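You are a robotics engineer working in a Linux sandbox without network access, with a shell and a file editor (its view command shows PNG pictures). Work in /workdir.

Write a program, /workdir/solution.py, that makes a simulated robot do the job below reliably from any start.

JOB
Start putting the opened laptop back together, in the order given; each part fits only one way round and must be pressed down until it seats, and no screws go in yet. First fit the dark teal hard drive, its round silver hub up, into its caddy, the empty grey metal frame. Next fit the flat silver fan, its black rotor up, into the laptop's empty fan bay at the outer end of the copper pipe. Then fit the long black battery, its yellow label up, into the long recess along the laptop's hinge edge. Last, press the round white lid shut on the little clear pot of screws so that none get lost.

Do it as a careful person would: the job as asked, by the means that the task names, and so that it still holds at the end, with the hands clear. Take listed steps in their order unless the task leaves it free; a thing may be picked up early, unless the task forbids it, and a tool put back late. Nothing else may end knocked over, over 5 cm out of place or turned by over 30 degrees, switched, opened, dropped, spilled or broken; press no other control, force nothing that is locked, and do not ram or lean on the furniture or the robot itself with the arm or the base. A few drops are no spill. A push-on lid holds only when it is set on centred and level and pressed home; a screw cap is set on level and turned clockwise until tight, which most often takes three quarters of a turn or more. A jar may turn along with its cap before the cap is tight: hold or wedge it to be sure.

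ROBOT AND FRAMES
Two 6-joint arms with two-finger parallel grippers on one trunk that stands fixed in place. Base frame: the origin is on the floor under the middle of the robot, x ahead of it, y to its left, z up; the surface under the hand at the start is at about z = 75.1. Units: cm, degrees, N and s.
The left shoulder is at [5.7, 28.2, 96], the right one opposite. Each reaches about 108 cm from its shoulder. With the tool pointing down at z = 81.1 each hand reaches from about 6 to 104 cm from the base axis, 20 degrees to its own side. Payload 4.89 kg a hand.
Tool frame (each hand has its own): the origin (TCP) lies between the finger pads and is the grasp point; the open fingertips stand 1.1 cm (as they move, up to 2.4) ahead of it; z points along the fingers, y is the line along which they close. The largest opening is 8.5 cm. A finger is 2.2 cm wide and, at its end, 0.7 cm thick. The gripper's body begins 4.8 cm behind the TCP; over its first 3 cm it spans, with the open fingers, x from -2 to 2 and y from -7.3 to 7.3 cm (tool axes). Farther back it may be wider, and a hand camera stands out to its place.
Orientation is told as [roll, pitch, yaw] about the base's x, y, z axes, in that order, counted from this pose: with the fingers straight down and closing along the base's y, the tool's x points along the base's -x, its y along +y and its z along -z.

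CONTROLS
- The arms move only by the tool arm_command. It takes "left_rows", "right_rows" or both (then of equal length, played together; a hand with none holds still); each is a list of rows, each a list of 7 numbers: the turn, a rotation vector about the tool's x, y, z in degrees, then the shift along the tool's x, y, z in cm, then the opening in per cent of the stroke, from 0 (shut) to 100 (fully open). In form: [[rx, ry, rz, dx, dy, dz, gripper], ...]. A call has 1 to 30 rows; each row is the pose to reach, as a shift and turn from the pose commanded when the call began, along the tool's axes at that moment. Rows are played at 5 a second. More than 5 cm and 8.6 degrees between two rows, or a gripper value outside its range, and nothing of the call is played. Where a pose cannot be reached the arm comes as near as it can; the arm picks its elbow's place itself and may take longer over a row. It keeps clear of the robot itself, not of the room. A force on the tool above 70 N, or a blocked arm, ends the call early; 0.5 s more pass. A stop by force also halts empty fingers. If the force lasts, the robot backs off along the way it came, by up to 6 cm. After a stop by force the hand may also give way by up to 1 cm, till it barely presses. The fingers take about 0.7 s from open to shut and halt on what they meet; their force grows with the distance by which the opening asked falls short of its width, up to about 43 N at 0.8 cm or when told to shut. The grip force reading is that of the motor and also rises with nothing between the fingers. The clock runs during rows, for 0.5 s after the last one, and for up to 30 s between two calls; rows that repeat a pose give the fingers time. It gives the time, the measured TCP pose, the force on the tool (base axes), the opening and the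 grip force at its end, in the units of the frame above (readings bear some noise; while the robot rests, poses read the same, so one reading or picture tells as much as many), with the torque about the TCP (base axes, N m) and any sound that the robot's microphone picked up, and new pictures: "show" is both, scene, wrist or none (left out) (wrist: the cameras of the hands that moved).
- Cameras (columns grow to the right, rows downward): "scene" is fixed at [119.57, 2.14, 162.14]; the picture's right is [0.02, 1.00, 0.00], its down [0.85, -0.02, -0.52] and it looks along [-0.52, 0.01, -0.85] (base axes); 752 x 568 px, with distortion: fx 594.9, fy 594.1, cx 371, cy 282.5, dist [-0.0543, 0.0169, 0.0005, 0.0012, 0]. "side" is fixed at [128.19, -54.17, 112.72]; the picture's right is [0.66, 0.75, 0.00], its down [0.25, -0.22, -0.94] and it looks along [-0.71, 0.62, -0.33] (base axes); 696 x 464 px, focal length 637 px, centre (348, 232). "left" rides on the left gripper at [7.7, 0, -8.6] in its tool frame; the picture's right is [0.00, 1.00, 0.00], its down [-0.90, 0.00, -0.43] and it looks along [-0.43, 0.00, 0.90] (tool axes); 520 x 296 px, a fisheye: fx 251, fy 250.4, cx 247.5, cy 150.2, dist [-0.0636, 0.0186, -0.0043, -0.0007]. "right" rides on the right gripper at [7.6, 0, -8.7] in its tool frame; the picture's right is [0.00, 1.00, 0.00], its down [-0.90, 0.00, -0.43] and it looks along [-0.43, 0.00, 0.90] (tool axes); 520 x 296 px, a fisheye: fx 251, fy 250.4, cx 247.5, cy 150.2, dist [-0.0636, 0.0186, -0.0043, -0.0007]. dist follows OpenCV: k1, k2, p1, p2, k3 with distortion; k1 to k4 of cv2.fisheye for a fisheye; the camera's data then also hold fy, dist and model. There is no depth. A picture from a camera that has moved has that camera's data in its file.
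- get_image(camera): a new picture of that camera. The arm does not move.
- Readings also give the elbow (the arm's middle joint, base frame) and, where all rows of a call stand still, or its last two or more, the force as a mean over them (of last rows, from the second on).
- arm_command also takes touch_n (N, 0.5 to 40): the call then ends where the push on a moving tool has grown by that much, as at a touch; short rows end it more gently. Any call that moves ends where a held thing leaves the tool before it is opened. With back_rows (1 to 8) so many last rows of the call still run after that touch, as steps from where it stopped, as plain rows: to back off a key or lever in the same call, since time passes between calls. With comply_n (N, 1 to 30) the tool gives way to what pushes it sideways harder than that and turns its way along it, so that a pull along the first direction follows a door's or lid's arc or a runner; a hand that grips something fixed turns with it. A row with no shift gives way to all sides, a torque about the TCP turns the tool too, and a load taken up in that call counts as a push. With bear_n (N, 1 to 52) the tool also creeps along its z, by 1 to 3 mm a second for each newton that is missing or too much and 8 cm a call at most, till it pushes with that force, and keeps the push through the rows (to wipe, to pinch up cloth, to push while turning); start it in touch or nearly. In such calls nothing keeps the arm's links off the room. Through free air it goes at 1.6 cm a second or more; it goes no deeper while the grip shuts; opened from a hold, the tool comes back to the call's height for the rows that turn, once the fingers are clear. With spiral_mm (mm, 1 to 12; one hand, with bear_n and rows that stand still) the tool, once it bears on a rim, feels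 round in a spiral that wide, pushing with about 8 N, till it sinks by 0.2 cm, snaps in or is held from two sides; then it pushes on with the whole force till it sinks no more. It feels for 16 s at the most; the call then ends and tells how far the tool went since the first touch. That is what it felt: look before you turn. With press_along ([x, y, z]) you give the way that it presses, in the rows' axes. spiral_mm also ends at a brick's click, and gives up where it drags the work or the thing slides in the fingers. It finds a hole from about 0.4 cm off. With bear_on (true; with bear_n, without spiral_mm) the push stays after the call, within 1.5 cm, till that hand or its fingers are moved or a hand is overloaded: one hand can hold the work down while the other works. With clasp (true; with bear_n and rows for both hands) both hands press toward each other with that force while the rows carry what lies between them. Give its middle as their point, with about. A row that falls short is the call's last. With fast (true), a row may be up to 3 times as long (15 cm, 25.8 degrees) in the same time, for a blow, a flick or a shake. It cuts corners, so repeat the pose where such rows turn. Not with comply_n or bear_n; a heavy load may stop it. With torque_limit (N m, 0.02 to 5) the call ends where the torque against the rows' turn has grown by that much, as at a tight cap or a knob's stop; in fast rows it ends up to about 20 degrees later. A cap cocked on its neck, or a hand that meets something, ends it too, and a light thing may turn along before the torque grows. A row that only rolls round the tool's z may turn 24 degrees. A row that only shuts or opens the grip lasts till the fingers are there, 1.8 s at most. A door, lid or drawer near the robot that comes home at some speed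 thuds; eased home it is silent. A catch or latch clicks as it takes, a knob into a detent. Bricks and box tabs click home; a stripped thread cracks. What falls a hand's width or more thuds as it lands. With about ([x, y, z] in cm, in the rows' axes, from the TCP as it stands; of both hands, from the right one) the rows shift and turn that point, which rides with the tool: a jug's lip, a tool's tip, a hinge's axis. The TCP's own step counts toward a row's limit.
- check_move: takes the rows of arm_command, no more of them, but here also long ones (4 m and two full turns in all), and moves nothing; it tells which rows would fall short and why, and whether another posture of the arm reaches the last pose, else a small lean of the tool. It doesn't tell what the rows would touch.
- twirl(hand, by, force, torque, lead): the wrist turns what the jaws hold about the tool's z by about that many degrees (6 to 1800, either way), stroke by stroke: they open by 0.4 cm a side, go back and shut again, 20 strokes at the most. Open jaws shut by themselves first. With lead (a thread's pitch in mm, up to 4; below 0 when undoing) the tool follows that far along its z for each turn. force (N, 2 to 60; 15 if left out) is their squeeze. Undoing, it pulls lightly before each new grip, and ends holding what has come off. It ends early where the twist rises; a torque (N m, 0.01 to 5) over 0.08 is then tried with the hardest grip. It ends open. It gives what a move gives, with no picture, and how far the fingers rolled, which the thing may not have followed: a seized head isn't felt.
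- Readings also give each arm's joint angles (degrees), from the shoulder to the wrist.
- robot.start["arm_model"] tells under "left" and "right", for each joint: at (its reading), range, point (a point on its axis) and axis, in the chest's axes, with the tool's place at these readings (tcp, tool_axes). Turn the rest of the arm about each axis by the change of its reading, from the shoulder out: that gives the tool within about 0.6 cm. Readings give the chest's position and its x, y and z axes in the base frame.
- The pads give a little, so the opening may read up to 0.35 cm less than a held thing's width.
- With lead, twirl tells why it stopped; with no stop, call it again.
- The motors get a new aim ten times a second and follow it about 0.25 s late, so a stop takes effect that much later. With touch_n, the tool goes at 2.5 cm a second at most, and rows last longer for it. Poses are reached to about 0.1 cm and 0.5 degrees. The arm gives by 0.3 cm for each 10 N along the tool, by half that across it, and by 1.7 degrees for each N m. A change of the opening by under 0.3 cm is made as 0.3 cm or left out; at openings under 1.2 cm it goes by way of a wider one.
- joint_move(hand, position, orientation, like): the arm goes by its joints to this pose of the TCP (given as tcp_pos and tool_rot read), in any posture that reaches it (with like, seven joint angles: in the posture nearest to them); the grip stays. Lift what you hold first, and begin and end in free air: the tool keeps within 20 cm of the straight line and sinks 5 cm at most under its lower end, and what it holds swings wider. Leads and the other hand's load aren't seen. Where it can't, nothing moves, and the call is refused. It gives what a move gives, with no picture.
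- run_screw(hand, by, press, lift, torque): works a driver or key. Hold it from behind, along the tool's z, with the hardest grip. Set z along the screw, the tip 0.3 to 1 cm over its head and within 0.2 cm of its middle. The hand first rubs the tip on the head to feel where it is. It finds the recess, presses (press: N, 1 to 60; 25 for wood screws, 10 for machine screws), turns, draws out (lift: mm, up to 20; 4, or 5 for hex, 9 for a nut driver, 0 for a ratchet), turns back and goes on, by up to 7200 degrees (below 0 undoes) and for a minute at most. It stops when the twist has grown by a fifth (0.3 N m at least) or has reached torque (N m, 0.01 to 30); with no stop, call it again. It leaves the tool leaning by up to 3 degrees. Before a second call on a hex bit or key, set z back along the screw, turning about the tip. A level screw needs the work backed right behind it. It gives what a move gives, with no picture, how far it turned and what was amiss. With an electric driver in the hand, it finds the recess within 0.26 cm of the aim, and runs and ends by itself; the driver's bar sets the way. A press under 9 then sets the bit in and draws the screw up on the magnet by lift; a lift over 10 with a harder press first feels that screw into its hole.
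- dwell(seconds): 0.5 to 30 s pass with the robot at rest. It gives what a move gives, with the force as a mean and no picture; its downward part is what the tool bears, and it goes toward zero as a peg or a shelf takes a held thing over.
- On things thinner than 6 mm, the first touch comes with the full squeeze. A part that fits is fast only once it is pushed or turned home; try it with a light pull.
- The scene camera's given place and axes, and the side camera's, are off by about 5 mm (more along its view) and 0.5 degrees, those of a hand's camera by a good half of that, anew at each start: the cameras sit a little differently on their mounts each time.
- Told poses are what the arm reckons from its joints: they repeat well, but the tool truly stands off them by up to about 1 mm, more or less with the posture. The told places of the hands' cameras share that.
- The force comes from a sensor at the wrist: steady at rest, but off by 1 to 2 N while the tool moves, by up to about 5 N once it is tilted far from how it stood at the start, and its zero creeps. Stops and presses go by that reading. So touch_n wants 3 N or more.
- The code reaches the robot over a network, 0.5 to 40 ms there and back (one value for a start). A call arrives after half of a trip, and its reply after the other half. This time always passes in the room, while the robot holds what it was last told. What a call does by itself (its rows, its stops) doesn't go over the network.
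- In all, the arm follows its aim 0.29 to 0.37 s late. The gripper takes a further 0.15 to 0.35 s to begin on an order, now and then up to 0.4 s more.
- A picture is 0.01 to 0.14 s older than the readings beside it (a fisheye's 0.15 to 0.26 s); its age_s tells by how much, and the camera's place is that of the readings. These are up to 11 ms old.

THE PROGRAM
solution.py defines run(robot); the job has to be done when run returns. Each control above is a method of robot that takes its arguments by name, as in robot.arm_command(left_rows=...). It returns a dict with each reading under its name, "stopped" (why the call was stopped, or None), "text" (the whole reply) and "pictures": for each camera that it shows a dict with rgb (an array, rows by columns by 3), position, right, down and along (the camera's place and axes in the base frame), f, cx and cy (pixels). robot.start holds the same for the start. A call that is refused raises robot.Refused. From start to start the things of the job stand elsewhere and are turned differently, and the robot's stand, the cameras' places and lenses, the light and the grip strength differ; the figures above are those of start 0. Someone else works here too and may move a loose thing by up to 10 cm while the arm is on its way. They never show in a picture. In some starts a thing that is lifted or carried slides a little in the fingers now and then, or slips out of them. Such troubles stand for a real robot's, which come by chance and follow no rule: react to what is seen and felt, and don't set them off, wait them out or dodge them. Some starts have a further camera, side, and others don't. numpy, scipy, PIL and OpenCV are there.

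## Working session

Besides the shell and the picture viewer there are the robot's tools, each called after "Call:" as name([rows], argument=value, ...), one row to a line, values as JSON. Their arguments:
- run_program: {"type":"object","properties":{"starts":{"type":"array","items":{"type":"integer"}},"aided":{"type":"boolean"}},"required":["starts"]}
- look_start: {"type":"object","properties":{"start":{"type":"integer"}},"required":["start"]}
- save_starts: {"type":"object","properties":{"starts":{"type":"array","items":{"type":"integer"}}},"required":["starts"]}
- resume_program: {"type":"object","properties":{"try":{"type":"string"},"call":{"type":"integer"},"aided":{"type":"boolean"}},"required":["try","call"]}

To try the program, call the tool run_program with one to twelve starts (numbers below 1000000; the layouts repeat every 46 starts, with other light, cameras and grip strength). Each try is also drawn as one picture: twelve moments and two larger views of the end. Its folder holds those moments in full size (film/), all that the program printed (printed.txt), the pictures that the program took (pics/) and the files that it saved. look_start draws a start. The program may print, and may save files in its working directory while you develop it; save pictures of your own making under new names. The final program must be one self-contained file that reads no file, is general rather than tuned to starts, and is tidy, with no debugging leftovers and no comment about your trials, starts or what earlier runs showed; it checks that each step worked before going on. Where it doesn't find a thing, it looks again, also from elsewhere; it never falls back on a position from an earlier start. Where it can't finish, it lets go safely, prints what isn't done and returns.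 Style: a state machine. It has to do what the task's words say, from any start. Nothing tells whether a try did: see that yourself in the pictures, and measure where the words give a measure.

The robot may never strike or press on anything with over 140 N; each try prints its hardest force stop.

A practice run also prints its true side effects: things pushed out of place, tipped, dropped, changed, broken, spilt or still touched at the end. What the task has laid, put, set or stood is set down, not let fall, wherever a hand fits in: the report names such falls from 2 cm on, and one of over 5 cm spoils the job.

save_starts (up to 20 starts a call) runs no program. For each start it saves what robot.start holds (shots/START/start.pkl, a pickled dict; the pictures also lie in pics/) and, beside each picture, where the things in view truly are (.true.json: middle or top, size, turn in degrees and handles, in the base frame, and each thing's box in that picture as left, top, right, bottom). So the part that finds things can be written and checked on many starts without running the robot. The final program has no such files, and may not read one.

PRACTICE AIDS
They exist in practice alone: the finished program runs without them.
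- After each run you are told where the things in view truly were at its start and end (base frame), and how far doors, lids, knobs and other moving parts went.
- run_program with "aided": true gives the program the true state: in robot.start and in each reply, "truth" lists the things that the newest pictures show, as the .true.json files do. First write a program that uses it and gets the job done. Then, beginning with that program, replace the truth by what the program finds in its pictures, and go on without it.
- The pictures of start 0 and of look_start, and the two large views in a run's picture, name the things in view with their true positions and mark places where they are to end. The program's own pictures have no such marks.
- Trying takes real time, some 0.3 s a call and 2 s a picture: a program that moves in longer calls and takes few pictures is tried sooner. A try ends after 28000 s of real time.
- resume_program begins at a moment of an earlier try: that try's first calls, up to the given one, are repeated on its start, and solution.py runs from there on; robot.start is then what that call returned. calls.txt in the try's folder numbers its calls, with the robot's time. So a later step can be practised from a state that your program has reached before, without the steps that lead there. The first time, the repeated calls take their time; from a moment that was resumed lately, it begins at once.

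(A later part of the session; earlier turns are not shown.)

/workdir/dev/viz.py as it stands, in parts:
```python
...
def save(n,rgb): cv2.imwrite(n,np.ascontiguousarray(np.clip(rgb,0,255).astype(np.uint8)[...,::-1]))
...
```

```bash
cd /workdir && sed -n 420,860p solution.py
```

```text
    steps = np.arange(-24, 25) / 6 / np.maximum(np.abs(scale), 1.0)[:, None]
    expected = drawing.colours(points[:, None, :2] + steps[..., None] * normals[:, None, :2])
    expected = gaussian_filter1d(expected, 5.0, axis=1, order=1, mode="nearest")[:, 9:40:3] * 6
    offsets = np.arange(-2 * reach - 8, 2 * reach + 9) / 2
    line = at[:, None] + offsets[:, None] * normal[:, None]
    seen = sum(sample(view.rgb, line + side * tangent[:, None]) for side in (-1, 0, 1)) / 3
    seen = gaussian_filter1d(seen, 0.8, axis=1, order=1, mode="nearest")[:, 2:-2] * 2
    windows = np.lib.stride_tricks.sliding_window_view(seen, expected.shape[1], axis=1)
    wanted = np.sum(expected ** 2, (1, 2))[:, None] + 1e-6
    overlap = np.einsum("nsck,nkc->ns", windows, expected)
    likeness = overlap / np.sqrt(wanted * (np.sum(windows ** 2, (2, 3)) + 0.02 * wanted + 6))
    nearness = 1 - 0.3 * np.linspace(-1, 1, likeness.shape[1]) ** 2
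    merit = np.maximum(likeness, 0) ** 2 * np.minimum(overlap / wanted, 0.6) * nearness
    peak = (overlap[:, 1:-1] >= overlap[:, :-2]) & (overlap[:, 1:-1] >= overlap[:, 2:])
    rows, k = np.arange(len(at)), np.argmax(merit[:, 1:-1] * peak, 1) + 1
    before, top, after = (overlap[rows, k + d] for d in (-1, 0, 1))
    fraction = np.clip(0.5 * (after - before) / np.maximum(2 * top - before - after, 1e-6), -1, 1)
    shift = (k + fraction - 2 * reach - 1) / 2
    return points, at + shift[:, None] * normal, normal, likeness[rows, k] * peak[rows, k - 1]


@dataclass
class Sighting:
    pose: Pose
    fit: float                  # the share of the edges in view that lie where the drawing has them
    shown: float                # the share of the drawing's edges that were in view
    mount: np.ndarray = None


def fit_drawing(drawing, guess, views, play=LYING, reaches=(12, 6, 3, 2), mount=None):
    """Fit a pose to the edges in the views; with a mount given, fit the camera's mount as well."""
    play = np.r_[play, MOUNT_PLAY if mount is not None else np.zeros(6)]
    play[5] *= not drawing.round
    free = np.flatnonzero(play)
    state = np.r_[np.zeros(6), np.zeros(6) if mount is None else mount]

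    def misfit(state):
        pose = guess.nudged(state[:6])
        cameras = [view.camera if mount is None else view.told.nudged(state[6:]) for view in views]
        return np.concatenate([np.sum((view.project(pose(points), camera) - at) * normal, 1)
                               for view, camera, (points, at, normal, _) in zip(views, cameras, matches)])

    for reach in reaches:
        if mount is not None:
            for view in views:
                view.camera = view.told.nudged(state[6:])
        matches = [match_edges(drawing, guess.nudged(state[:6]), view, reach) for view in views]
        likeness = np.concatenate([match[3] for match in matches])
        if len(likeness) < 12:
            return Sighting(guess, 0.0, 0.0, mount)
        errors = misfit(state)
        slopes = np.array([misfit(state + 0.01 * np.eye(12)[k]) - errors for k in free]).T / 0.01
        step = np.zeros(len(free))
        for width in np.geomspace(reach / 2, max(reach / 8, 0.4), 8):
            weights = np.clip((likeness - 0.4) / 0.5, 0, 1) ** 2 / (1 + ((errors + slopes @ step) / width) ** 2) ** 2
            step = -np.linalg.solve((slopes.T * weights) @ slopes + np.diag(play[free] ** -2.0),
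                                    (slopes.T * weights) @ errors + state[free] / play[free] ** 2)
        state[free] += step
    agreeing = (np.abs(misfit(state)) < 0.8) & (likeness > 0.6)
    return Sighting(guess.nudged(state[:6]), float(agreeing.mean()), len(agreeing) / len(drawing.points), state[6:])


def recognise(drawing, view, guesses, loose):
    """The best sighting of a thing near the guesses, or None. A loose thing may lie on top of another."""
    area = [(centre - 11.0, centre + 11.0) for centre in guesses[0].p[:2]]
    found = [pose for height in ((0.0, 1.5) if loose else (0.0,))
             for _, pose in search(drawing, view, area, TABLE_Z + height, 2)]
    sightings = []
    for pose in guesses + found:
        if loose:
            sighting = fit_drawing(drawing, pose, [view], LOOSE, (12, 8, 5, 3, 2))
            pose = sighting.pose
        if not loose or pose.p[2] < TABLE_Z + 0.4:
            flat = fit_drawing(drawing, pose.levelled().at_height(TABLE_Z), [view])
            sighting = sighting if loose and sighting.fit > flat.fit + 0.08 else flat
        sightings.append(sighting)
    best = max(sightings, key=lambda sighting: sighting.fit * min(sighting.shown, 0.5))
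    return best if best.fit > (GOOD_FIT if drawing is CADDY else SURE_FIT) and best.shown > 0.2 else None


class Floorplan:
    """How far each place on the table is from the things that lie there, but for one of them."""
    GRAIN = 0.25

    def __init__(self, views, poses, but):
        xs, ys = (np.arange(low, high, self.GRAIN) for low, high in TABLE_AREA)
        points = np.dstack(np.meshgrid(xs, ys) + (np.full((len(ys), len(xs)), TABLE_Z),))
        self.corner = points[0, 0, :2]
        taken = np.zeros(points.shape[:2], np.uint8)
        for view in views:
            taken |= view.shows(points) & (sample(view.cloth, view.project(points)) < 0.5)
        own = [self.cells(poses[but](but.rim)).round().astype(np.int32)]
        cv2.fillPoly(taken, own, 0)
        cv2.polylines(taken, own, True, 0, 6)
        taken = cv2.morphologyEx(taken, cv2.MORPH_OPEN, np.ones((3, 3), np.uint8))
        for drawing, pose in poses.items():
            if drawing is not but:
                cv2.fillPoly(taken, [self.cells(pose(drawing.rim)).round().astype(np.int32)], 1)
        self.room = (cv2.distanceTransform(1 - taken, cv2.DIST_L2, 5)
                     - cv2.distanceTransform(taken, cv2.DIST_L2, 5)) * self.GRAIN

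    def cells(self, points):
        return (points[:, :2] - self.corner) / self.GRAIN

    def clearance(self, points):
        return float(sample(self.room, self.cells(points)).min())


def tip_reach(opening):
    """How far the fingertips stand ahead of the TCP: they swing forward as the hand shuts."""
    return float(np.interp(opening, [0, 1.7, 3.0, 3.7, 4.7, 5.9, 7.0, 7.8, 8.5],
                           [2.36, 2.41, 2.32, 2.24, 2.10, 1.89, 1.61, 1.33, 1.07]))


# ------------------------------------------------------------------ the hands

STROKE = 8.5
CAMERA_PLACE = np.array([-7.65, 0.0, 8.65])
TRAVEL_Z = TABLE_Z + 7.0
TOUCH = 3.5
OUT_OF_REACH = "out of reach"


def hand_pose(place, yaw, lean=0.0):
    """A hand that looks along yaw; with a lean above zero its fingers point that way too."""
    return Pose(place, turn(UP * yaw) @ turn([0.0, -lean, 0.0]))


def tips_at(spot, yaw, lean, opening):
    """The hand's pose with its fingertips either side of a spot, their lowest edge at its height."""
    pose = hand_pose(spot, yaw, lean)
    return pose.raised(1.1 * slant(lean)).moved(pose.R[:, 2] * tip_reach(opening))


class Stuck(Exception):
    """The job cannot be finished."""


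class Ear:
    """Follows the sounds: a part snaps as it seats, and pops as it comes out again."""

    def __init__(self):
        self.snapped = False        # the part in hand has seated
        self.loosened = False       # a part of an earlier step has come out

    def listen(self, reply):
        for line in re.findall(r"^heard.*", reply["text"], re.MULTILINE):
            for sound in re.findall(r"snap|click|pop", line):
                self.loosened |= sound == "pop" and not self.snapped
                self.snapped = sound != "pop"


class Hand:
    """An arm with its gripper and camera.

    Its poses are those of the tool frame stood upright: z runs up the fingers to the wrist,
    y is the line along which they close, and the camera looks along x.
    """

    def __init__(self, robot, side, ear):
        self.robot, self.side, self.ear = robot, side, ear
        self.sign = 1 if side == "left" else -1
        self.base = np.array([6.0, 42.0 * self.sign, 96.0])
        self.mount = None
        self.read(robot.start)
        self.aim, self.order = self.pose, self.opening

    def read(self, reply):
        angles = Rotation.from_euler("xyz", reply[self.side + "_tool_rot"], degrees=True)
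        self.pose = Pose(reply[self.side + "_tcp_pos"], angles.as_matrix())
        self.force = np.array(reply[self.side + "_wrist_force"], float)
        self.opening = reply[self.side + "_grip_width"]

    def tips_over(self, frame):
        """The height of the fingertips' lowest edge in a frame."""
        pose = frame.inverse() @ self.pose
        return pose([0, 0, -tip_reach(self.opening)])[2] - 1.1 * abs(pose.R[2, 0])

    def posture(self, pose):
        """The arm's heading, how far it has to stretch and the angle of its last joint."""
        wrist = pose.p + 24.2 * pose.R[:, 2] - self.base
        offset = np.arcsin(min(1.0, 13.4 / np.hypot(*wrist[:2])))
        heading = np.degrees(np.arctan2(wrist[1], wrist[0]) + self.sign * offset)
        across = along(heading + 90)
        link = np.cross(across, pose.R[:, 2])
        link /= np.linalg.norm(link)
        joint = wrist - 10.0 * link
        roll = np.degrees(np.arctan2(np.cross(link, pose.R[:, 0]) @ pose.R[:, 2], link @ pose.R[:, 0]))
        return heading, float(np.linalg.norm(joint - across * (joint @ across))), float(roll)

    def spare(self, pose):
        """How much reach is left at a pose; below zero the arm cannot get there."""
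        _, stretch, roll = self.posture(pose)
        return min(stretch - 20.0, 80.6 - stretch, (171.0 - abs(roll)) / 4)

    def viewpoint(self, spot, height=16.0, swing=0.0):
        """The most upright pose in reach from which the camera looks at a spot on the table, or None."""
        yaw = self.posture(hand_pose(spot, 0.0))[0] + swing
        for lean in (0.0, 10.0, 20.0, 30.0):
            eye = np.r_[spot[:2], TABLE_Z + height] - along(yaw) * height * np.tan(np.radians(lean + 16))
            pose = hand_pose(eye, yaw, lean) @ Pose.flat(*-CAMERA_PLACE)
            if self.spare(pose) > 1.0:
                return pose
        return None

    def path(self, goal, step):
        """Poses from the present aim to the goal; the wrist turns the way that its range allows."""
        ends = []
        for pose in (self.aim, goal):
            heading = self.posture(pose)[0]
            lean = Rotation.from_matrix(pose.R @ turn(UP * -pose.yaw)).as_rotvec(degrees=True)
            ends.append(np.r_[pose.p, heading + wrap(pose.yaw - heading), lean])
        change = ends[1] - ends[0]
        count = int(np.ceil(max(1, np.linalg.norm(change[:3]) / step, np.linalg.norm(change[3:]) / min(8, 3 * step))))
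        ways = (ends[0] + change * k / count for k in range(1, count + 1))
        return [Pose(way[:3], turn(way[4:]) @ turn(UP * way[3])) for way in ways]

    def play(self, poses, **options):
        """Go through the poses; gives why the arm stopped early, or None."""
        for first in range(0, len(poses), 20):
            batch = poses[first:first + 20]
            steps = [self.aim.inverse() @ pose for pose in batch]
            rows = [np.r_[FLIP @ Rotation.from_matrix(step.R).as_rotvec(degrees=True), FLIP @ step.p,
                          np.clip(100 * self.order / STROKE, 0, 100)].tolist() for step in steps]
            reply = self.robot.arm_command(**{self.side + "_rows": rows}, **options)
            self.read(reply)
            self.ear.listen(reply)
            self.aim = batch[-1]
            astray = np.linalg.norm(self.pose.p - self.aim.p) > 1.0 + 0.06 * np.linalg.norm(self.force)
            short = OUT_OF_REACH in reply["text"] or (astray and not reply["stopped"])
            if short or reply["stopped"]:
                self.aim = self.pose
                return OUT_OF_REACH if short else reply["stopped"]
        return None

    def move(self, goal, step=3.0, rest=0, **options):
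        poses = self.path(goal, step)
        return self.play(poses + poses[-1:] * rest, **options)

    def fly(self, goal):
        """Take the empty hand up, across and down to a pose, and let it come to rest."""
        self.rise(TRAVEL_Z - self.aim.p[2], step=3.0)
        for pose, step, rest in ((goal.at_height(max(TRAVEL_Z, goal.p[2])), 3.0, 0), (goal, 2.0, 2)):
            for _ in range(4):
                if self.move(pose, step, rest) != OUT_OF_REACH:
                    break
            if np.linalg.norm(self.pose.p - pose.p) > 1.5:
                raise Stuck(f"the {self.side} arm cannot get where it has to")

    def steer(self, goal, step=1.0, **options):
        """A short move through free air that allows for how far the arm stands off its aim."""
        return self.move(goal @ self.pose.inverse() @ self.aim, step, **options)

    def settle(self, goal):
        for _ in range(3):
            self.steer(goal, rest=2)
            miss = goal.inverse() @ self.pose
            if np.linalg.norm(miss.p) < 0.05 and abs(miss.yaw) < 0.2:
                break

    def feel_down(self, goal, stage=3.0):
        """Sink straight to a pose, in stages of that depth; tells whether something was touched."""
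        depth = self.pose.p[2] - goal.p[2]
        heights = np.linspace(depth, 0.0, max(1, int(np.ceil(depth / stage))) + 1)[1:]
        return any(self.steer(goal.raised(height), 0.12, touch_n=TOUCH) for height in heights)

    def push(self, force):
        """Bear down on what is touched until it snaps or the force is reached, then ease off."""
        unloaded, top = self.force[2], self.pose.p[2]
        while self.force[2] - unloaded < force and top - self.aim.p[2] < 3.0:
            home = self.ear.snapped
            if self.move(self.aim.raised(-0.2), step=0.1) or home:
                break
        self.move(self.aim.at_height(max(self.aim.p[2], self.pose.p[2] - 0.15)), step=0.3, rest=1)

    def tug(self):
        """Pull lightly at what is held and come back; gives the force that this took."""
        unloaded = self.force[2]
        self.move(self.aim.raised(0.3), step=0.1, rest=2)
        pull = unloaded - self.force[2]
        self.move(self.aim.raised(-0.3), step=0.1, rest=1)
        return pull

    def rise(self, height, step=1.0):
        goal = self.aim.raised(height)
        if height > 0.3 and self.move(goal, step):
            self.move(goal, step)

    def open_to(self, width):
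        self.order = float(np.clip(width, 0.0, STROKE))
        self.play([self.aim] * 6)

    def park(self):
        self.order = STROKE
        self.fly(hand_pose([42.0, 50.0 * self.sign, 100.0], 0.0))

    def look(self):
        reply = self.robot.get_image(camera=self.side)
        self.ear.listen(reply)
        return View(reply["pictures"][self.side], self.mount, self.pose @ Pose([0, 0, 0], FLIP), self.opening)

    def look_from(self, pose):
        self.order = STROKE
        self.fly(pose)
        return self.look()


# ------------------------------------------------------------------ the steps

@dataclass(frozen=True)
class Hold:
    """Where the fingertips take a part, in its frame."""
    spot: tuple
    width: float
    yaw: float = 0.0        # a hold that is turned does not fit into the holder
    offset: float = 0.0     # the open fingers come down so far off centre, and rake the part over as they shut


@dataclass(eq=False)
class Step:
    words: str
    part: Drawing
    holder: Drawing
    seat: Pose              # the seated part, in the holder's frame
    entry: tuple            # the shift from the seat at which the part goes in most freely
    nudge: tuple            # the size of a correction along and across the fingers
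    landing: float          # the height over the table that the fingertips pass when the part has entered
    carry: float            # the height of its underside over the table on the way
    holds: tuple            # the first is the best; the others serve where a finger finds no room
    squeeze: float          # how far under its width the fingers are told to shut
    release: float          # the opening that lets it go inside the holder
    span: float             # the opening at which both fingertips stand on its top
    slack: tuple            # how far off its seat (along, across, up) it can still be rubbed and pressed home
    rub: float              # the fingertips slip on it, so they go so many times as far as it has to
    force: float            # the hardest push that it gets


STEPS = (
    Step("fit the hard drive into its caddy", DRIVE, CADDY, Pose.flat(-0.55, 0.01, 0.06),
         entry=(0.13, 0.0), nudge=(0.12, 0.07), landing=0.9, carry=2.2,
         holds=tuple(Hold((x, 0.0, 0.3), 7.0) for x in (0.0, -2.0, 2.0, -4.6)),
         squeeze=1.0, release=7.7, span=3.5, slack=(3.0, 0.4, 1.0), rub=1.9, force=14.0),
    Step("fit the fan into its bay", FAN, LAPTOP, Pose.flat(11.24, 5.78, 1.05, 180.0),
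         entry=(0.05, 0.07), nudge=(0.1, 0.1), landing=1.5, carry=2.9,
         holds=(Hold((-0.8, 0.55, 0.12), 7.24), Hold((-2.2, 0.55, 0.12), 7.24, offset=-0.35),
                Hold((-0.07, 0.25, 0.12), 6.85, yaw=90.0), Hold((-0.8, 0.55, 0.12), 7.24, offset=0.35)),
         squeeze=0.7, release=7.8, span=4.4, slack=(0.5, 0.5, 1.0), rub=1.3, force=16.0),
    Step("fit the battery into its recess", BATTERY, LAPTOP, Pose.flat(-0.63, 10.65, 1.12),
         entry=(0.05, 0.03), nudge=(0.15, 0.1), landing=2.3, carry=2.9,
         holds=tuple(Hold((x, 0.0, 0.08), 3.28) for x in (0.0, -3.2, 3.0, 6.0)),
         squeeze=0.55, release=3.75, span=0.5, slack=(1.5, 0.6, 1.0), rub=1.3, force=33.0),
    Step("press the lid shut on the pot of screws", LID, POT, Pose.flat(0.0, 0.0, 1.5),
         entry=(0.0, 0.0), nudge=(0.13, 0.1), landing=1.98, carry=2.8,
         holds=(Hold((0.0, 0.0, 0.1), 3.7),),
         squeeze=1.0, release=5.0, span=1.2, slack=(0.3, 0.3, 0.35), rub=0.0, force=48.0))

# How the lid leans on the pot when it has slid off the rim.
LEANING = Pose([1.7, 0.0, 1.24], turn([0.0, 43.0, 0.0]))

# Where a part that has met an edge is lowered next: nudges along and across the fingers, and a turn.
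NUDGES = ((0, 0, 0), (1, 0, 0), (-1, 0, 0), (0, 1, 0), (0, -1, 0), (1, 1, 0.5), (1, -1, -0.5),
          (-1, 1, -0.5), (-1, -1, 0.5), (2, 0, 0), (-2, 0, 0), (0, 2, 0), (0, -2, 0))


@dataclass
class Grip:
    """A way to take a part: a hand, a hold, the hand's yaw on that hold and its lean."""
    hand: Hand
    hold: Hold
    yaw: float
    lean: float

    @cached_property
    def grasp(self):
        """The hand's pose in the part's frame."""
        hold = self.hold
        return tips_at(hold.spot, hold.yaw + self.yaw, self.lean, hold.width).moved([0.0, hold.offset, 0.0])

    @property
    def footing(self):
        """What tells where the fingers come down."""
        return self.hold, self.yaw % 180

    def spare(self, part):
        return self.hand.spare((part @ self.grasp).raised(2.0))

    def room(self, part, floorplan):
        """How much bare table there is round the open fingers."""
        hold = self.hold
        fingers = [(x, side * (hold.width / 2 + y), 0) for x, y, side in product((-1.1, 0, 1.1), (0.8, 1.4), (-1, 1))]
        return floorplan.clearance((part @ Pose.flat(*hold.spot, hold.yaw + self.yaw))(fingers))


def overhang(miss):
    """How far a part that is off its seat is shifted and tipped up toward the seat's left side."""
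    return miss.p[1] + 2.0 * miss.R[2, 1]


class Slipped(Exception):
    """The part has left the fingers."""


# ------------------------------------------------------------------ the state machine

class Job:
    """Each state is a method that gives the next state."""
    LIMITS = {"find": 40, "slide": 10, "pick": 25, "carry": 25, "lower": 40}        # visits within one step

    def __init__(self, robot):
        self.robot, self.ear = robot, Ear()
        self.hands = [Hand(robot, side, self.ear) for side in ("left", "right")]
        self.hand = self.hands[0]
        self.todo, self.finished = list(STEPS), []
        self.reviews = self.setbacks = 0
        self.poses, self.views = {}, {}
        self.tries, self.failures = Counter(), Counter()
        self.grip = self.held = self.home = self.aside = self.sliding = None

    @property
    def step(self):
        return self.todo[0]

    def run(self):
        state = self.survey
        while state is not None:
            name = state.__name__
            self.tries[name] += 1
            try:
                if self.tries[name] > self.LIMITS.get(name, np.inf):
                    raise Stuck(f"too many tries to {name} the {self.step.part.name}")
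                state = state()
            except Slipped:
                state = self.let_go
            except (Stuck, self.robot.Refused) as trouble:
                print("Setback:", trouble)
                state = self.recover

    # -------------------------------------------------------------- states

    def survey(self):
        """Get a rough place for each thing, and a close one for the laptop."""
```

```bash
cd /workdir && sed -n 860,1367p solution.py
```

```text
        """Get a rough place for each thing, and a close one for the laptop."""
        view = next(self.overviews())
        for drawing in (LAPTOP, DRIVE, CADDY, FAN, BATTERY, LID, POT):
            for _, pose in search(drawing, view, TABLE_AREA, TABLE_Z, 1):
                self.poses[drawing] = pose
        self.locate(LAPTOP)
        return self.find

    def find(self):
        """Look closely at the part and at its holder."""
        step = self.step
        self.views = {}
        self.locate(step.part)
        part, view = self.poses[step.part], self.views[step.part]
        view.screens = [(step.part, part)]
        if self.ear.snapped and abs(part.p[2] - TABLE_Z - step.seat.p[2]) < 0.5 and (
                step.holder is POT or apart(self.under(), self.poses[step.holder]) > 1.0):
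            self.poses[step.holder] = self.under()
        covered = step.holder is not CADDY and step.holder in self.poses and apart(part, self.seated()) < 2.0
        if not (covered and (step.holder is POT or self.confirm(step.holder, view))):
            self.locate(step.holder)
        return self.judge

    def judge(self):
        """Tell from where the part lies whether it is seated, wants pressing or has to be picked up."""
        step = self.step
        miss = self.seated().inverse() @ self.poses[step.part]
        in_place = all(np.abs(miss.p) < 0.45) and abs(miss.yaw) < 6.0
        if self.ear.loosened:
            return self.review
        if in_place and self.ear.snapped and step.part is FAN and not self.tries["press"]:
            return self.press       # its catch is weak, so it gets a last light press
        if in_place and (self.ear.snapped or (step in self.finished and self.tries["press"])):
            self.finished.append(self.todo.pop(0))
            return self.next_step
        self.ear.snapped = False
        astride = abs(miss.p[0]) < 2.5 and 0.12 < abs(overhang(miss)) < 1.45 and 0.15 < miss.p[2] < 0.6
        if step.part is DRIVE and astride and abs(miss.yaw) < 9.0:
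            if miss.p[0] < -0.1 and self.tries["slide"] < 3:
                # A tab at the caddy's open end is in its way: it goes in past that, or out till it can be taken.
                self.sliding = DRIVE, (1.5 if miss.p[0] > -0.55 else -4.4 - miss.p[0]) * along(self.seated().yaw)
                return self.slide
            if miss.p[0] > -0.55 and self.tries["pinch"] < 3:
                return self.pinch
        off = np.abs(miss.p) + [0, slant(miss.yaw / 2) * 2 * step.part.high[0], 0]
        if all(off < step.slack) and self.tries["press"] < (6 if step.part is DRIVE else 2):
            return self.press
        return self.plan

    def plan(self):
        """Choose a grip that serves from the table to the seat, or the move that leads to one."""
        step, part, seated = self.step, self.poses[self.step.part], self.seated()
        floorplan = Floorplan(self.views.values(), self.poses, step.part)
        least = -0.5 if part.p[2] > TABLE_Z else 0.0        # a holder is not slid from under its part for a trifle
        fitting = [grip for grip in self.grips() if grip.spare(seated) > least]
        taking = [grip for grip in self.grips(self.failures["pick"] > 0) if grip.spare(part) > 0]
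        roomy = [grip for grip in taking if part.p[2] > TABLE_Z or grip.room(part, floorplan) > 0]
        if not fitting or not taking or (not roomy and self.tries["slide"] < 2):
            drawing = step.part if fitting else step.holder
            shift = self.shortest_slide(drawing)
            if shift is not None:
                self.sliding = drawing, shift
                return self.slide
            if not fitting or not taking:
                raise Stuck(f"the {drawing.name} cannot be brought into reach")
        if self.failures["pick"] >= max(2, len(step.holds)):
            # It is hemmed in: on the holder it goes toward its seat, beside the holder away from it.
            way = np.degrees(np.arctan2(*(seated.p - part.p)[1::-1])) + 180 * (part.p[2] <= TABLE_Z)
            self.sliding = step.part, 1.5 * along(way + (0, 70, -70, 140, -140)[self.tries["slide"] % 5])
            return self.slide

        def cost(grip):
            grasp = part @ grip.grasp
            crowding = sum(max(0.0, 1.0 - grip.room(pose, floorplan)) for pose in (part, seated))
            strain = sum(max(0.0, 2.0 - grip.spare(pose)) for pose in (part, seated) if grip.spare(pose) > 0)
            return (abs(grip.lean) / 5 + strain + (grip.hand is not self.hand) + abs(grip.hand.posture(grasp)[2]) / 200
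                    + (3 * crowding + 30 * grasp.R[2, 0]) * step.part.round     # the camera stays on the high side
                    + 5 * step.holds.index(grip.hold) + 30 * self.failures[grip.footing]
                    + 20 * (grip.room(part, floorplan) < 0))

        taking = sorted(roomy or taking, key=cost)
        taking = [grip for grip in taking if grip.hold is taking[0].hold]
        direct = [grip for grip in taking if grip.spare(seated) > least and not grip.hold.yaw]
        self.grip, self.aside = (direct[0], None) if direct else self.relay(taking, fitting)
        if part.p[2] <= TABLE_Z:
            self.home = part
        elif self.home is None or self.grip.spare(self.home) < 0:
            self.home = self.aside or self.relay([self.grip], fitting)[1]
        return self.pick

    def slide(self):
        """Draw a thing over the cloth with the fingertips, into reach or clear of its neighbours."""
        drawing, shift = self.sliding
        pose = self.poses[drawing]
        self.failures.clear()
        if drawing is CADDY:        # the fingers stand inside the frame and push on a rail
            spot, opening, yaws, travel = pose.p, 4.0, (90, -90), shift * (1 + 2.4 / np.linalg.norm(shift))
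        else:
            spot, opening, yaws, travel = pose([0, 0, drawing.top]), self.step.span, (0, 90, 180, -90), shift
            if drawing is BATTERY:
                opening, yaws = 8.0, (90, -90)
        hand, start = self.fingertip_pose(spot, opening, [pose.yaw + yaw for yaw in yaws], travel)
        self.use(hand)
        hand.order = opening
        hand.fly(start.raised(1.5))
        view = hand.look()
        if drawing is CADDY:
            view.screens = [(DRIVE, self.poses[DRIVE])]
        if self.confirm(drawing, view, may_hide=True) and hand.feel_down(start.raised(-0.5)):
            on_cloth = drawing is CADDY and hand.tips_over(pose) < 0.35
            hand.move(hand.aim.raised(0.25 if on_cloth else -0.25), step=0.1)
            hand.move(hand.aim.moved(travel), step=0.3, rest=1, touch_n=15)
            self.poses[drawing] = pose.moved(shift)
        hand.rise(2.5)
        return self.find

    def pick(self):
        """Take the part with the chosen grip and lift it a little."""
        step, grip, hold, hand = self.step, self.grip, self.grip.hold, self.grip.hand
        self.use(hand)
        hand.order = min(hold.width + 1.1, STROKE - 0.35)
        hand.fly(self.poses[step.part] @ grip.grasp.raised(2.0))
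        if not self.confirm(step.part, hand.look()):
            return self.find

        # The open fingers feel for the ground beside the part; they reach lower as they shut.
        part = self.poses[step.part]
        hand.steer(part @ grip.grasp.raised(0.8))
        touched = hand.feel_down(part @ grip.grasp.raised(tip_reach(hand.opening) - tip_reach(hold.width) - 0.5))
        ground = hand.tips_over(part) if touched else 0.0
        if ground < (0.55 if hold.offset else 0.4):
            hand.settle(part @ grip.grasp.raised(min(ground, max(0.15, ground - hold.spot[2]))))
            if not (self.confirm(step.part, hand.look())
                    and apart(self.poses[step.part] @ grip.grasp, part @ grip.grasp) < 0.4):
                hand.rise(2.0)
                return self.find
            hand.open_to(hold.width - step.squeeze)
        if abs(hand.opening - hold.width) > 0.3:
            self.failures.update(("pick", grip.footing))
            return self.let_go

        self.failures = Counter(lower=self.failures["lower"])
        raked = Pose.flat(0.0, hold.offset, np.clip(ground, -0.15, 0.15))
        self.held = hand.pose.inverse() @ self.poses[step.part] @ raked
        self.look_at_held()
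        if apart(self.poses[step.part], self.seated()) < 0.4 and hand.tug() > 5.5:
            self.ear.snapped = self.ear.loosened = True     # it is fast, so the last pop was another part's
            return self.let_go
        self.haul(self.poses[step.part].levelled().at_height(max(TABLE_Z + step.carry, part.p[2] + 1.0)), step=1.0)
        self.tries["press"] = self.tries["pinch"] = 0
        return self.carry if self.aside is None else self.put_aside

    def carry(self):
        """Bring the part near its seat and measure both.

        A small holder shows behind the part when that is held a little past it. The laptop's
        seats are come to from its middle, away from the table's edge.
        """
        self.look_at_held()
        hover = self.entry().at_height(TABLE_Z + self.step.carry)
        way = along((hover @ self.held.inverse()).yaw)
        if self.step.holder is LAPTOP:
            way = (self.poses[LAPTOP].p - hover.p) * [1, 1, 0] / apart(self.poses[LAPTOP], hover)
        peeks = [hover.moved(way * distance) for distance in (5.0, 3.5, 2.0, 1.0, 0.0)]
        peeks = [peek for peek in peeks if self.hand.spare(peek @ self.held.inverse()) > -0.4]
        if peeks:
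            self.haul(peeks[0])
            if self.confirm(self.step.holder, self.look_at_held(), KNOWN):
                return self.lower
        return self.put_aside

    def lower(self):
        """Feel the part down into its holder and push it home; where it meets an edge, try a little aside."""
        step, hand = self.step, self.hand
        self.haul(self.entry().at_height(TABLE_Z + step.carry), step=0.6)
        if not self.confirm(step.holder, self.look_at_held(), KNOWN, may_hide=True):
            return self.carry
        x, y, yaw = NUDGES[self.failures["lower"] % len(NUDGES)]
        goal = self.entry() @ self.held.inverse()
        goal = Pose(goal.p + turn(UP * goal.yaw) @ [x * step.nudge[0], y * step.nudge[1], 0], turn(UP * yaw) @ goal.R)
        if step.holder is CADDY:
            goal = self.square_caddy(goal)
        else:
            hand.settle(goal.at_height(hand.pose.p[2] - 0.3))
        touched = hand.feel_down(goal.raised(-0.35), stage=0.35)
        self.check_hold()
        if touched and hand.tips_over(Pose.flat(0, 0, TABLE_Z)) < step.landing:
            # The fingers land on the caddy's rails before the drive is down; a loosened part has its turn first.
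            if step.holder is not CADDY and not self.ear.loosened:
                hand.push(step.force)
            return self.let_go
        self.failures["lower"] += 1
        self.haul((hand.pose @ self.held).at_height(TABLE_Z + step.carry), step=0.5)
        return self.lower if touched and self.failures["lower"] % len(NUDGES) else self.put_aside

    def put_aside(self):
        """Set the part down at the chosen place, or else at the bare place that was kept for it."""
        place = self.aside or self.home
        self.haul(place.raised(self.step.carry))
        if self.hand.feel_down((place @ self.held.inverse()).raised(-0.6)):
            self.hand.push(4.0)
        return self.let_go

    def let_go(self):
        """Open the fingers and rise clear."""
        if self.held is not None:
            self.poses[self.step.part] = self.hand.pose @ self.held
        self.held = None
        self.hand.open_to(self.step.release)
        self.hand.rise(2.5)
        return self.find

    def press(self):
        """Set the fingertips on the part, rub it toward its seat and press it home."""
        step, part, seated = self.step, self.poses[self.step.part], self.seated()
        travel = step.rub * (seated.p - part.p) * [1, 1, 0] * (apart(part, seated) > 0.12)
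        hand, start = self.fingertip_pose(part([0, 0, step.part.top]) - travel / 3, step.span,
                                          [part.yaw + yaw for yaw in (0, 90, 180, -90)], travel)
        self.use(hand)
        hand.order = step.span
        hand.fly(start.raised(1.5))
        if self.confirm(step.part, hand.look(), may_hide=True) and hand.feel_down(start.raised(-0.6)):
            if travel.any() and not self.ear.snapped:
                hand.move(hand.aim.raised(-0.2), step=0.1)
                hand.move(hand.aim.moved(travel), step=0.1, rest=1)
            hand.push(step.force)
        hand.rise(2.5)
        return self.find

    def pinch(self):
        """The drive lies across a rail: one finger holds the other rail, and one pushes the drive's edge in."""
        part, seated = self.poses[DRIVE], self.seated()
        middle = np.r_[(part.p + seated.p)[:2] / 2, TABLE_Z]
        roll = np.copysign(7.0, overhang(seated.inverse() @ part)) * along(seated.yaw)
        hand, start = self.fingertip_pose(middle, STROKE, (seated.yaw, seated.yaw + 180), np.zeros(3), roll)
        self.use(hand)
        hand.order = STROKE
        hand.fly(start.raised(2.7))
        if self.confirm(DRIVE, hand.look()) and apart(self.poses[DRIVE], part) < 0.4 and hand.feel_down(start):
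            hand.move(hand.aim.raised(0.2), step=0.1)
            for opening in (8.0, 7.5, 7.05):
                swing, hand.order = tip_reach(opening) - tip_reach(hand.order), opening
                hand.move(hand.aim.raised(swing), rest=4)
        return self.let_go

    def review(self):
        """A part of a finished step was heard to come out: go over those steps again."""
        if self.ear.snapped:
            self.finished.append(self.step)
        self.todo, self.reviews = list(STEPS), self.reviews + 1
        if self.reviews > 5:
            raise Stuck("the parts keep coming out of their seats")
        return self.next_step

    def next_step(self):
        """Begin the first step that is still to do."""
        self.tries.clear()
        self.failures.clear()
        self.home, self.ear.snapped, self.ear.loosened = None, False, False
        return self.find if self.todo else self.finish

    def recover(self):
        """Set down what is held and begin the step afresh; the third setback ends the job."""
        self.setbacks += 1
        if self.held is not None:
            with suppress(Slipped, self.robot.Refused):
                self.put_aside()
            self.let_go()
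        self.tries.clear()
        self.failures.clear()
        if self.setbacks >= 3:
            return self.finish
        return self.survey if self.hand.mount is None else self.find

    def finish(self):
        """Take the hand clear and tell what is left undone."""
        with suppress(Stuck, self.robot.Refused):
            self.hand.park()
        for step in self.todo:
            print("Not done:", step.words)

    # -------------------------------------------------------------- finding things

    def overviews(self):
        """Wide pictures of the table: from the scene camera with the arms out of its way, then from a hand."""
        for hand in self.hands:
            if hand is self.hand or hand.mount is None:
                hand.park()
        reply = self.robot.get_image(camera="scene")
        self.ear.listen(reply)
        yield View(reply["pictures"]["scene"])
        for spot in product((78.0, 54.0), (15.0, -15.0)):
            pose = self.hand.viewpoint(np.r_[spot, TABLE_Z], 30.0)
            if pose is not None:
                yield self.hand.look_from(pose)

    def guesses(self, drawing):
        if drawing in self.poses:
            yield self.poses[drawing]
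        for _ in range(2):
            for view in self.overviews():
                found = search(drawing, view, TABLE_AREA, TABLE_Z)
                yield from (pose for likeness, pose in found if likeness > 0.75 * found[0][0])

    def locate(self, drawing):
        examine = self.examine_laptop if drawing is LAPTOP else self.examine
        if not any(examine(drawing, guess) for guess in self.guesses(drawing)):
            raise Stuck(f"the {drawing.name} is nowhere to be seen")

    def examine(self, drawing, guess):
        """Look at a guessed place from close by; tells whether the thing was found there."""
        step = self.step
        for _ in range(3):
            hands = [hand for hand in (self.hand, *self.hands) if hand.viewpoint(guess.p)]
            if not hands:
                break
            self.use(hands[0])
            view = self.hand.look_from(self.hand.viewpoint(guess.p))
            guesses = [guess]
            if drawing is step.holder:
                view.screens = [(step.part, self.poses[step.part])]
            if drawing is CADDY:        # with the drive lying in it, too little shows for a search
                guesses += [self.under() @ Pose.flat(x, 0.0) for x in (0.0, 1.2, -1.2, 2.4, -2.4)]
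            by_pot = drawing is LID and POT in self.poses and apart(guess, self.poses[POT]) < 20.0
            if by_pot:
                guesses += [self.poses[POT] @ Pose.flat(0.0, 0.0, 0.0, yaw) @ LEANING for yaw in range(0, 360, 20)]
            sighting = recognise(drawing, view, guesses, loose=drawing is step.part)
            if sighting is None or (drawing is LID and not by_pot and sighting.pose.p[2] > TABLE_Z + 0.4):
                break           # a wider disc on the table looks like a lid that lies higher
            if apart(sighting.pose, guess) < 3.0:
                self.poses[drawing], self.views[drawing] = sighting.pose, view
                return True
            guess = sighting.pose
        return False

    def examine_laptop(self, drawing, guess):
        """The same from three sides, which also tells how the hand's camera sits on its mount."""
        spots = (((4, 0, 0), -85), ((8, 2, 0), 0), ((0, 3, 0), 85))
        poses = [self.hand.viewpoint(guess(spot), 17.0, swing) for spot, swing in spots]
        if not all(poses):
            return False
        views = [self.hand.look_from(pose) for pose in poses]
        area = [(centre - 4.0, centre + 4.0) for centre in guess.p[:2]]
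        guesses = [guess] + [pose for view in views for _, pose in search(drawing, view, area, TABLE_Z, 1)]
        mount = np.zeros(6) if self.hand.mount is None else self.hand.mount
        for pose in guesses:
            sighting = fit_drawing(drawing, pose, views, reaches=(20, 14, 8, 5, 3, 2, 2), mount=mount)
            if sighting.fit > 0.6:
                self.poses[drawing], self.hand.mount = sighting.pose, sighting.mount
                return True
        return False

    def confirm(self, drawing, view, play=LYING, may_hide=False):
        """Measure a thing anew near its known pose; tells whether it is still there."""
        sighting = fit_drawing(drawing, self.poses[drawing], [view], play, (8, 4, 2, 2))
        if sighting.fit > GOOD_FIT:
            self.poses[drawing] = sighting.pose
        return sighting.fit > GOOD_FIT or (may_hide and sighting.shown * len(drawing.points) < 20)

    # -------------------------------------------------------------- planning

    def seated(self):
        """Where the part belongs. A round part keeps the yaw that it has."""
        seated = self.poses[self.step.holder] @ self.step.seat
        return Pose.flat(*seated.p, self.poses[self.step.part].yaw) if self.step.part.round else seated

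    def under(self):
        """Where the holder would be if the part were seated in it."""
        return (self.poses[self.step.part] @ self.step.seat.inverse()).levelled().at_height(TABLE_Z)

    def entry(self):
        return self.seated() @ Pose.flat(*self.step.entry)

    def grips(self, any_hold=False):
        yaws, leans = ((range(0, 360, 20), (0,)) if self.step.part.round else
                       ((0, 180), (0, 5, -5, 10, -10, 15, -15) if self.step.part is DRIVE else (0,)))
        holds = self.step.holds if any_hold else self.step.holds[:1]
        return [Grip(*choice) for choice in product(self.hands, holds, yaws, leans)]

    def relay(self, taking, fitting):
        """A grip, and a bare place to which it brings the part, from where another grip can go on."""
        drawing, part = self.step.part, self.poses[self.step.part]
        middle = self.hand.viewpoint((part.p + self.seated().p) / 2 * [0.9, 1, 1], 32.0)
        views = list(self.views.values()) + ([self.hand.look_from(middle)] if middle else [])
        floorplan = Floorplan(views, self.poses, drawing)
        places = [Pose.flat(*part.p[:2] + (x, y), TABLE_Z, part.yaw + yaw)
                  for x, y, yaw in product(range(-20, 21, 2), range(-34, 35, 2), (0, 25, -25, 50, -50, 90, -90))]

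        def cost(place):
            return (apart(place, part) / 15 + abs(wrap(place.yaw - part.yaw)) / 100
                    - min(3.5, floorplan.clearance(place(np.r_[drawing.rim, drawing.rim / 2]))))

        for place in sorted(places, key=cost):
            for grip in taking:
                if grip.spare(place) > 1.0:
                    if any(other.spare(place) > 1.5 and other.room(place, floorplan) > 0.5 for other in fitting):
                        return grip, place
                    break
        raise Stuck(f"there is no place to hand the {drawing.name} on")

    def shortest_slide(self, drawing):
        """The least shift of the part or its holder after which a grip has reach and room, or None."""
        step, pose, grips = self.step, self.poses[drawing], self.grips()
        floorplan = Floorplan(self.views.values(), self.poses, drawing)
        wanted = min(0.5, floorplan.clearance(pose(drawing.rim)) - 0.1)
        angles = (90, -90) if drawing is CADDY else range(0, 360, 20)

        def merit(shift):
            moved = pose.moved(shift)
            if floorplan.clearance(moved(drawing.rim)) < wanted:
                return -np.inf
            if drawing is step.holder:
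                return max(grip.spare(moved @ step.seat) - 0.5 for grip in grips)
            if pose.p[2] > TABLE_Z:         # what it lies on may come along
                return max(grip.spare(moved) - 1.0 for grip in grips)
            return max(min(grip.spare(moved) - 1.0, grip.room(moved, floorplan) - 0.3) for grip in grips)

        for distance in np.arange(1.5, 12.1, 0.5) if drawing is not LAPTOP else ():
            shift = max((along(pose.yaw + angle) * distance for angle in angles), key=merit)
            if merit(shift) > 0.4:
                return shift
        return None

    def fingertip_pose(self, spot, opening, yaws, travel, roll=(0.0, 0.0, 0.0)):
        """The most upright way for a hand to set its fingertips on a spot and move them by travel."""
        for lean in (0, 8, 15, 22, 30):
            poses = [Pose(spot, turn(roll)) @ tips_at(np.zeros(3), yaw, lean, opening) for yaw in yaws]
            for hand in (self.hand, *self.hands):
                usable = [pose for pose in poses
                          if min(hand.spare(pose.raised(2.0)), hand.spare(pose.moved(travel))) > 1.0]
                if usable:
                    return hand, min(usable, key=lambda pose: abs(hand.posture(pose)[2]))
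        raise Stuck(f"the {self.step.part.name} or its place is out of reach")

    # -------------------------------------------------------------- handling

    def use(self, hand):
        """Change hands; a camera that is used for the first time is checked against the laptop."""
        if hand is not self.hand:
            self.hand.park()
            self.hand = hand
            if hand.mount is None:
                self.locate(LAPTOP)

    def check_hold(self):
        self.poses[self.step.part] = self.hand.pose @ self.held
        if self.hand.opening < self.grip.hold.width - 0.35:
            raise Slipped

    def haul(self, place, step=2.5):
        """Carry the held part to a pose, a short stretch at a time."""
        goal = place @ self.held.inverse()
        for _ in range(3):
            poses = self.hand.path(goal, step)
            poses += poses[-1:] * 3
            for first in range(0, len(poses), 8):
                stopped = self.hand.play(poses[first:first + 8])
                if stopped:
                    self.hand.play([self.hand.aim] * 3)
                self.check_hold()
                if stopped:
                    break
            else:
                return

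    def square_caddy(self, goal):
        """Dip one edge of the drive between the rails and push the light caddy square with it.

        Gives the hand's goal for the caddy's new place.
        """
        hand, entry = self.hand, goal @ self.held

        def dipped(side, angle, shift):
            edge = Pose.flat(0.0, side * self.grip.hold.width / 2)
            dip = Pose([0.0, side * shift, 0.0], turn([-side * angle, 0.0, 0.0]))
            return entry @ edge @ dip @ (self.held @ edge).inverse()

        side = max((1, -1), key=lambda side: hand.spare(dipped(side, 4.0, 0.0)))
        start = dipped(side, 4.0, -0.25)
        hand.settle(start.raised(1.5))
        unloaded = hand.force[2]
        hand.feel_down(start.raised(-0.35), stage=0.35)
        height = hand.pose.p[2] - start.p[2] + 0.1 + 0.04 * np.clip(hand.force[2] - unloaded, 0.0, 3.0)
        hand.settle(start.raised(height))       # a fingertip that still touched a rail would drag the caddy
        hand.steer(dipped(side, 4.0, 0.3).raised(height), 0.1, rest=1)
        hand.steer(dipped(side, 0.0, 0.45).raised(height), 0.15, rest=1)
        self.poses[CADDY] = self.poses[CADDY] @ Pose.flat(0.0, side * 0.4)
        return dipped(side, 0.0, 0.42)

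    def look_at_held(self):
        """Measure how the part sits in the fingers; gives the view, in which it hides what lies under it."""
        part, view = self.step.part, self.hand.look()
        self.check_hold()
        sighting = fit_drawing(part, self.poses[part], [view], HELD)
        play = HELD if part.round else SLID         # an arc alone does not tell how far away it is
        slid = max((fit_drawing(part, self.hand.pose @ Pose.flat(x, 0) @ self.held, [view], play, (16, 10, 6, 3, 2))
                    for x in (0.0, -1.0, 1.0)), key=lambda other: other.fit)
        if slid.fit > sighting.fit + 0.08:
            sighting = slid
        if sighting.fit > GOOD_FIT:
            self.poses[part] = sighting.pose
        self.held = self.hand.pose.inverse() @ self.poses[part]
        view.screens = [(part, self.poses[part])]
        return view


def run(robot):
    Job(robot).run()
```

```bash
cd /workdir && python -c "
from PIL import Image, ImageDraw
import glob
for k,ss in enumerate([range(187,193),range(193,199)]):
    W,H=860,480
    im=Image.new('RGB',(W*2,H*3))
    for i,s in enumerate(ss):
        f=sorted(glob.glob(f'runs/062_start{s}/film/*.png'))[-1]
        a=Image.open(f).convert('RGB').crop((70,110,570,390)).resize((W,H),Image.LANCZOS)
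        ImageDraw.Draw(a).text((5,5),str(s),fill=(255,255,0))
        im.paste(a,((i%2)*W,(i//2)*H))
    im.save(f'tmp/end{k}.png')
"; cat runs/062_start193/pics/$(ls runs/062_start193/pics | grep json | sed -n 12p)
```

```text
{"position": [39.23, 17.67, 92.13], "right": [-0.762, 0.6475, -0.0056], "down": [0.5832, 0.6901, 0.4288], "along": [0.2815, 0.3234, -0.9034], "f": 251.0, "cx": 247.5, "cy": 150.2, "fy": 250.4, "dist": [-0.0636, 0.0186, -0.0043, -0.0007], "model": "fisheye", "age_s": 0.235}
```

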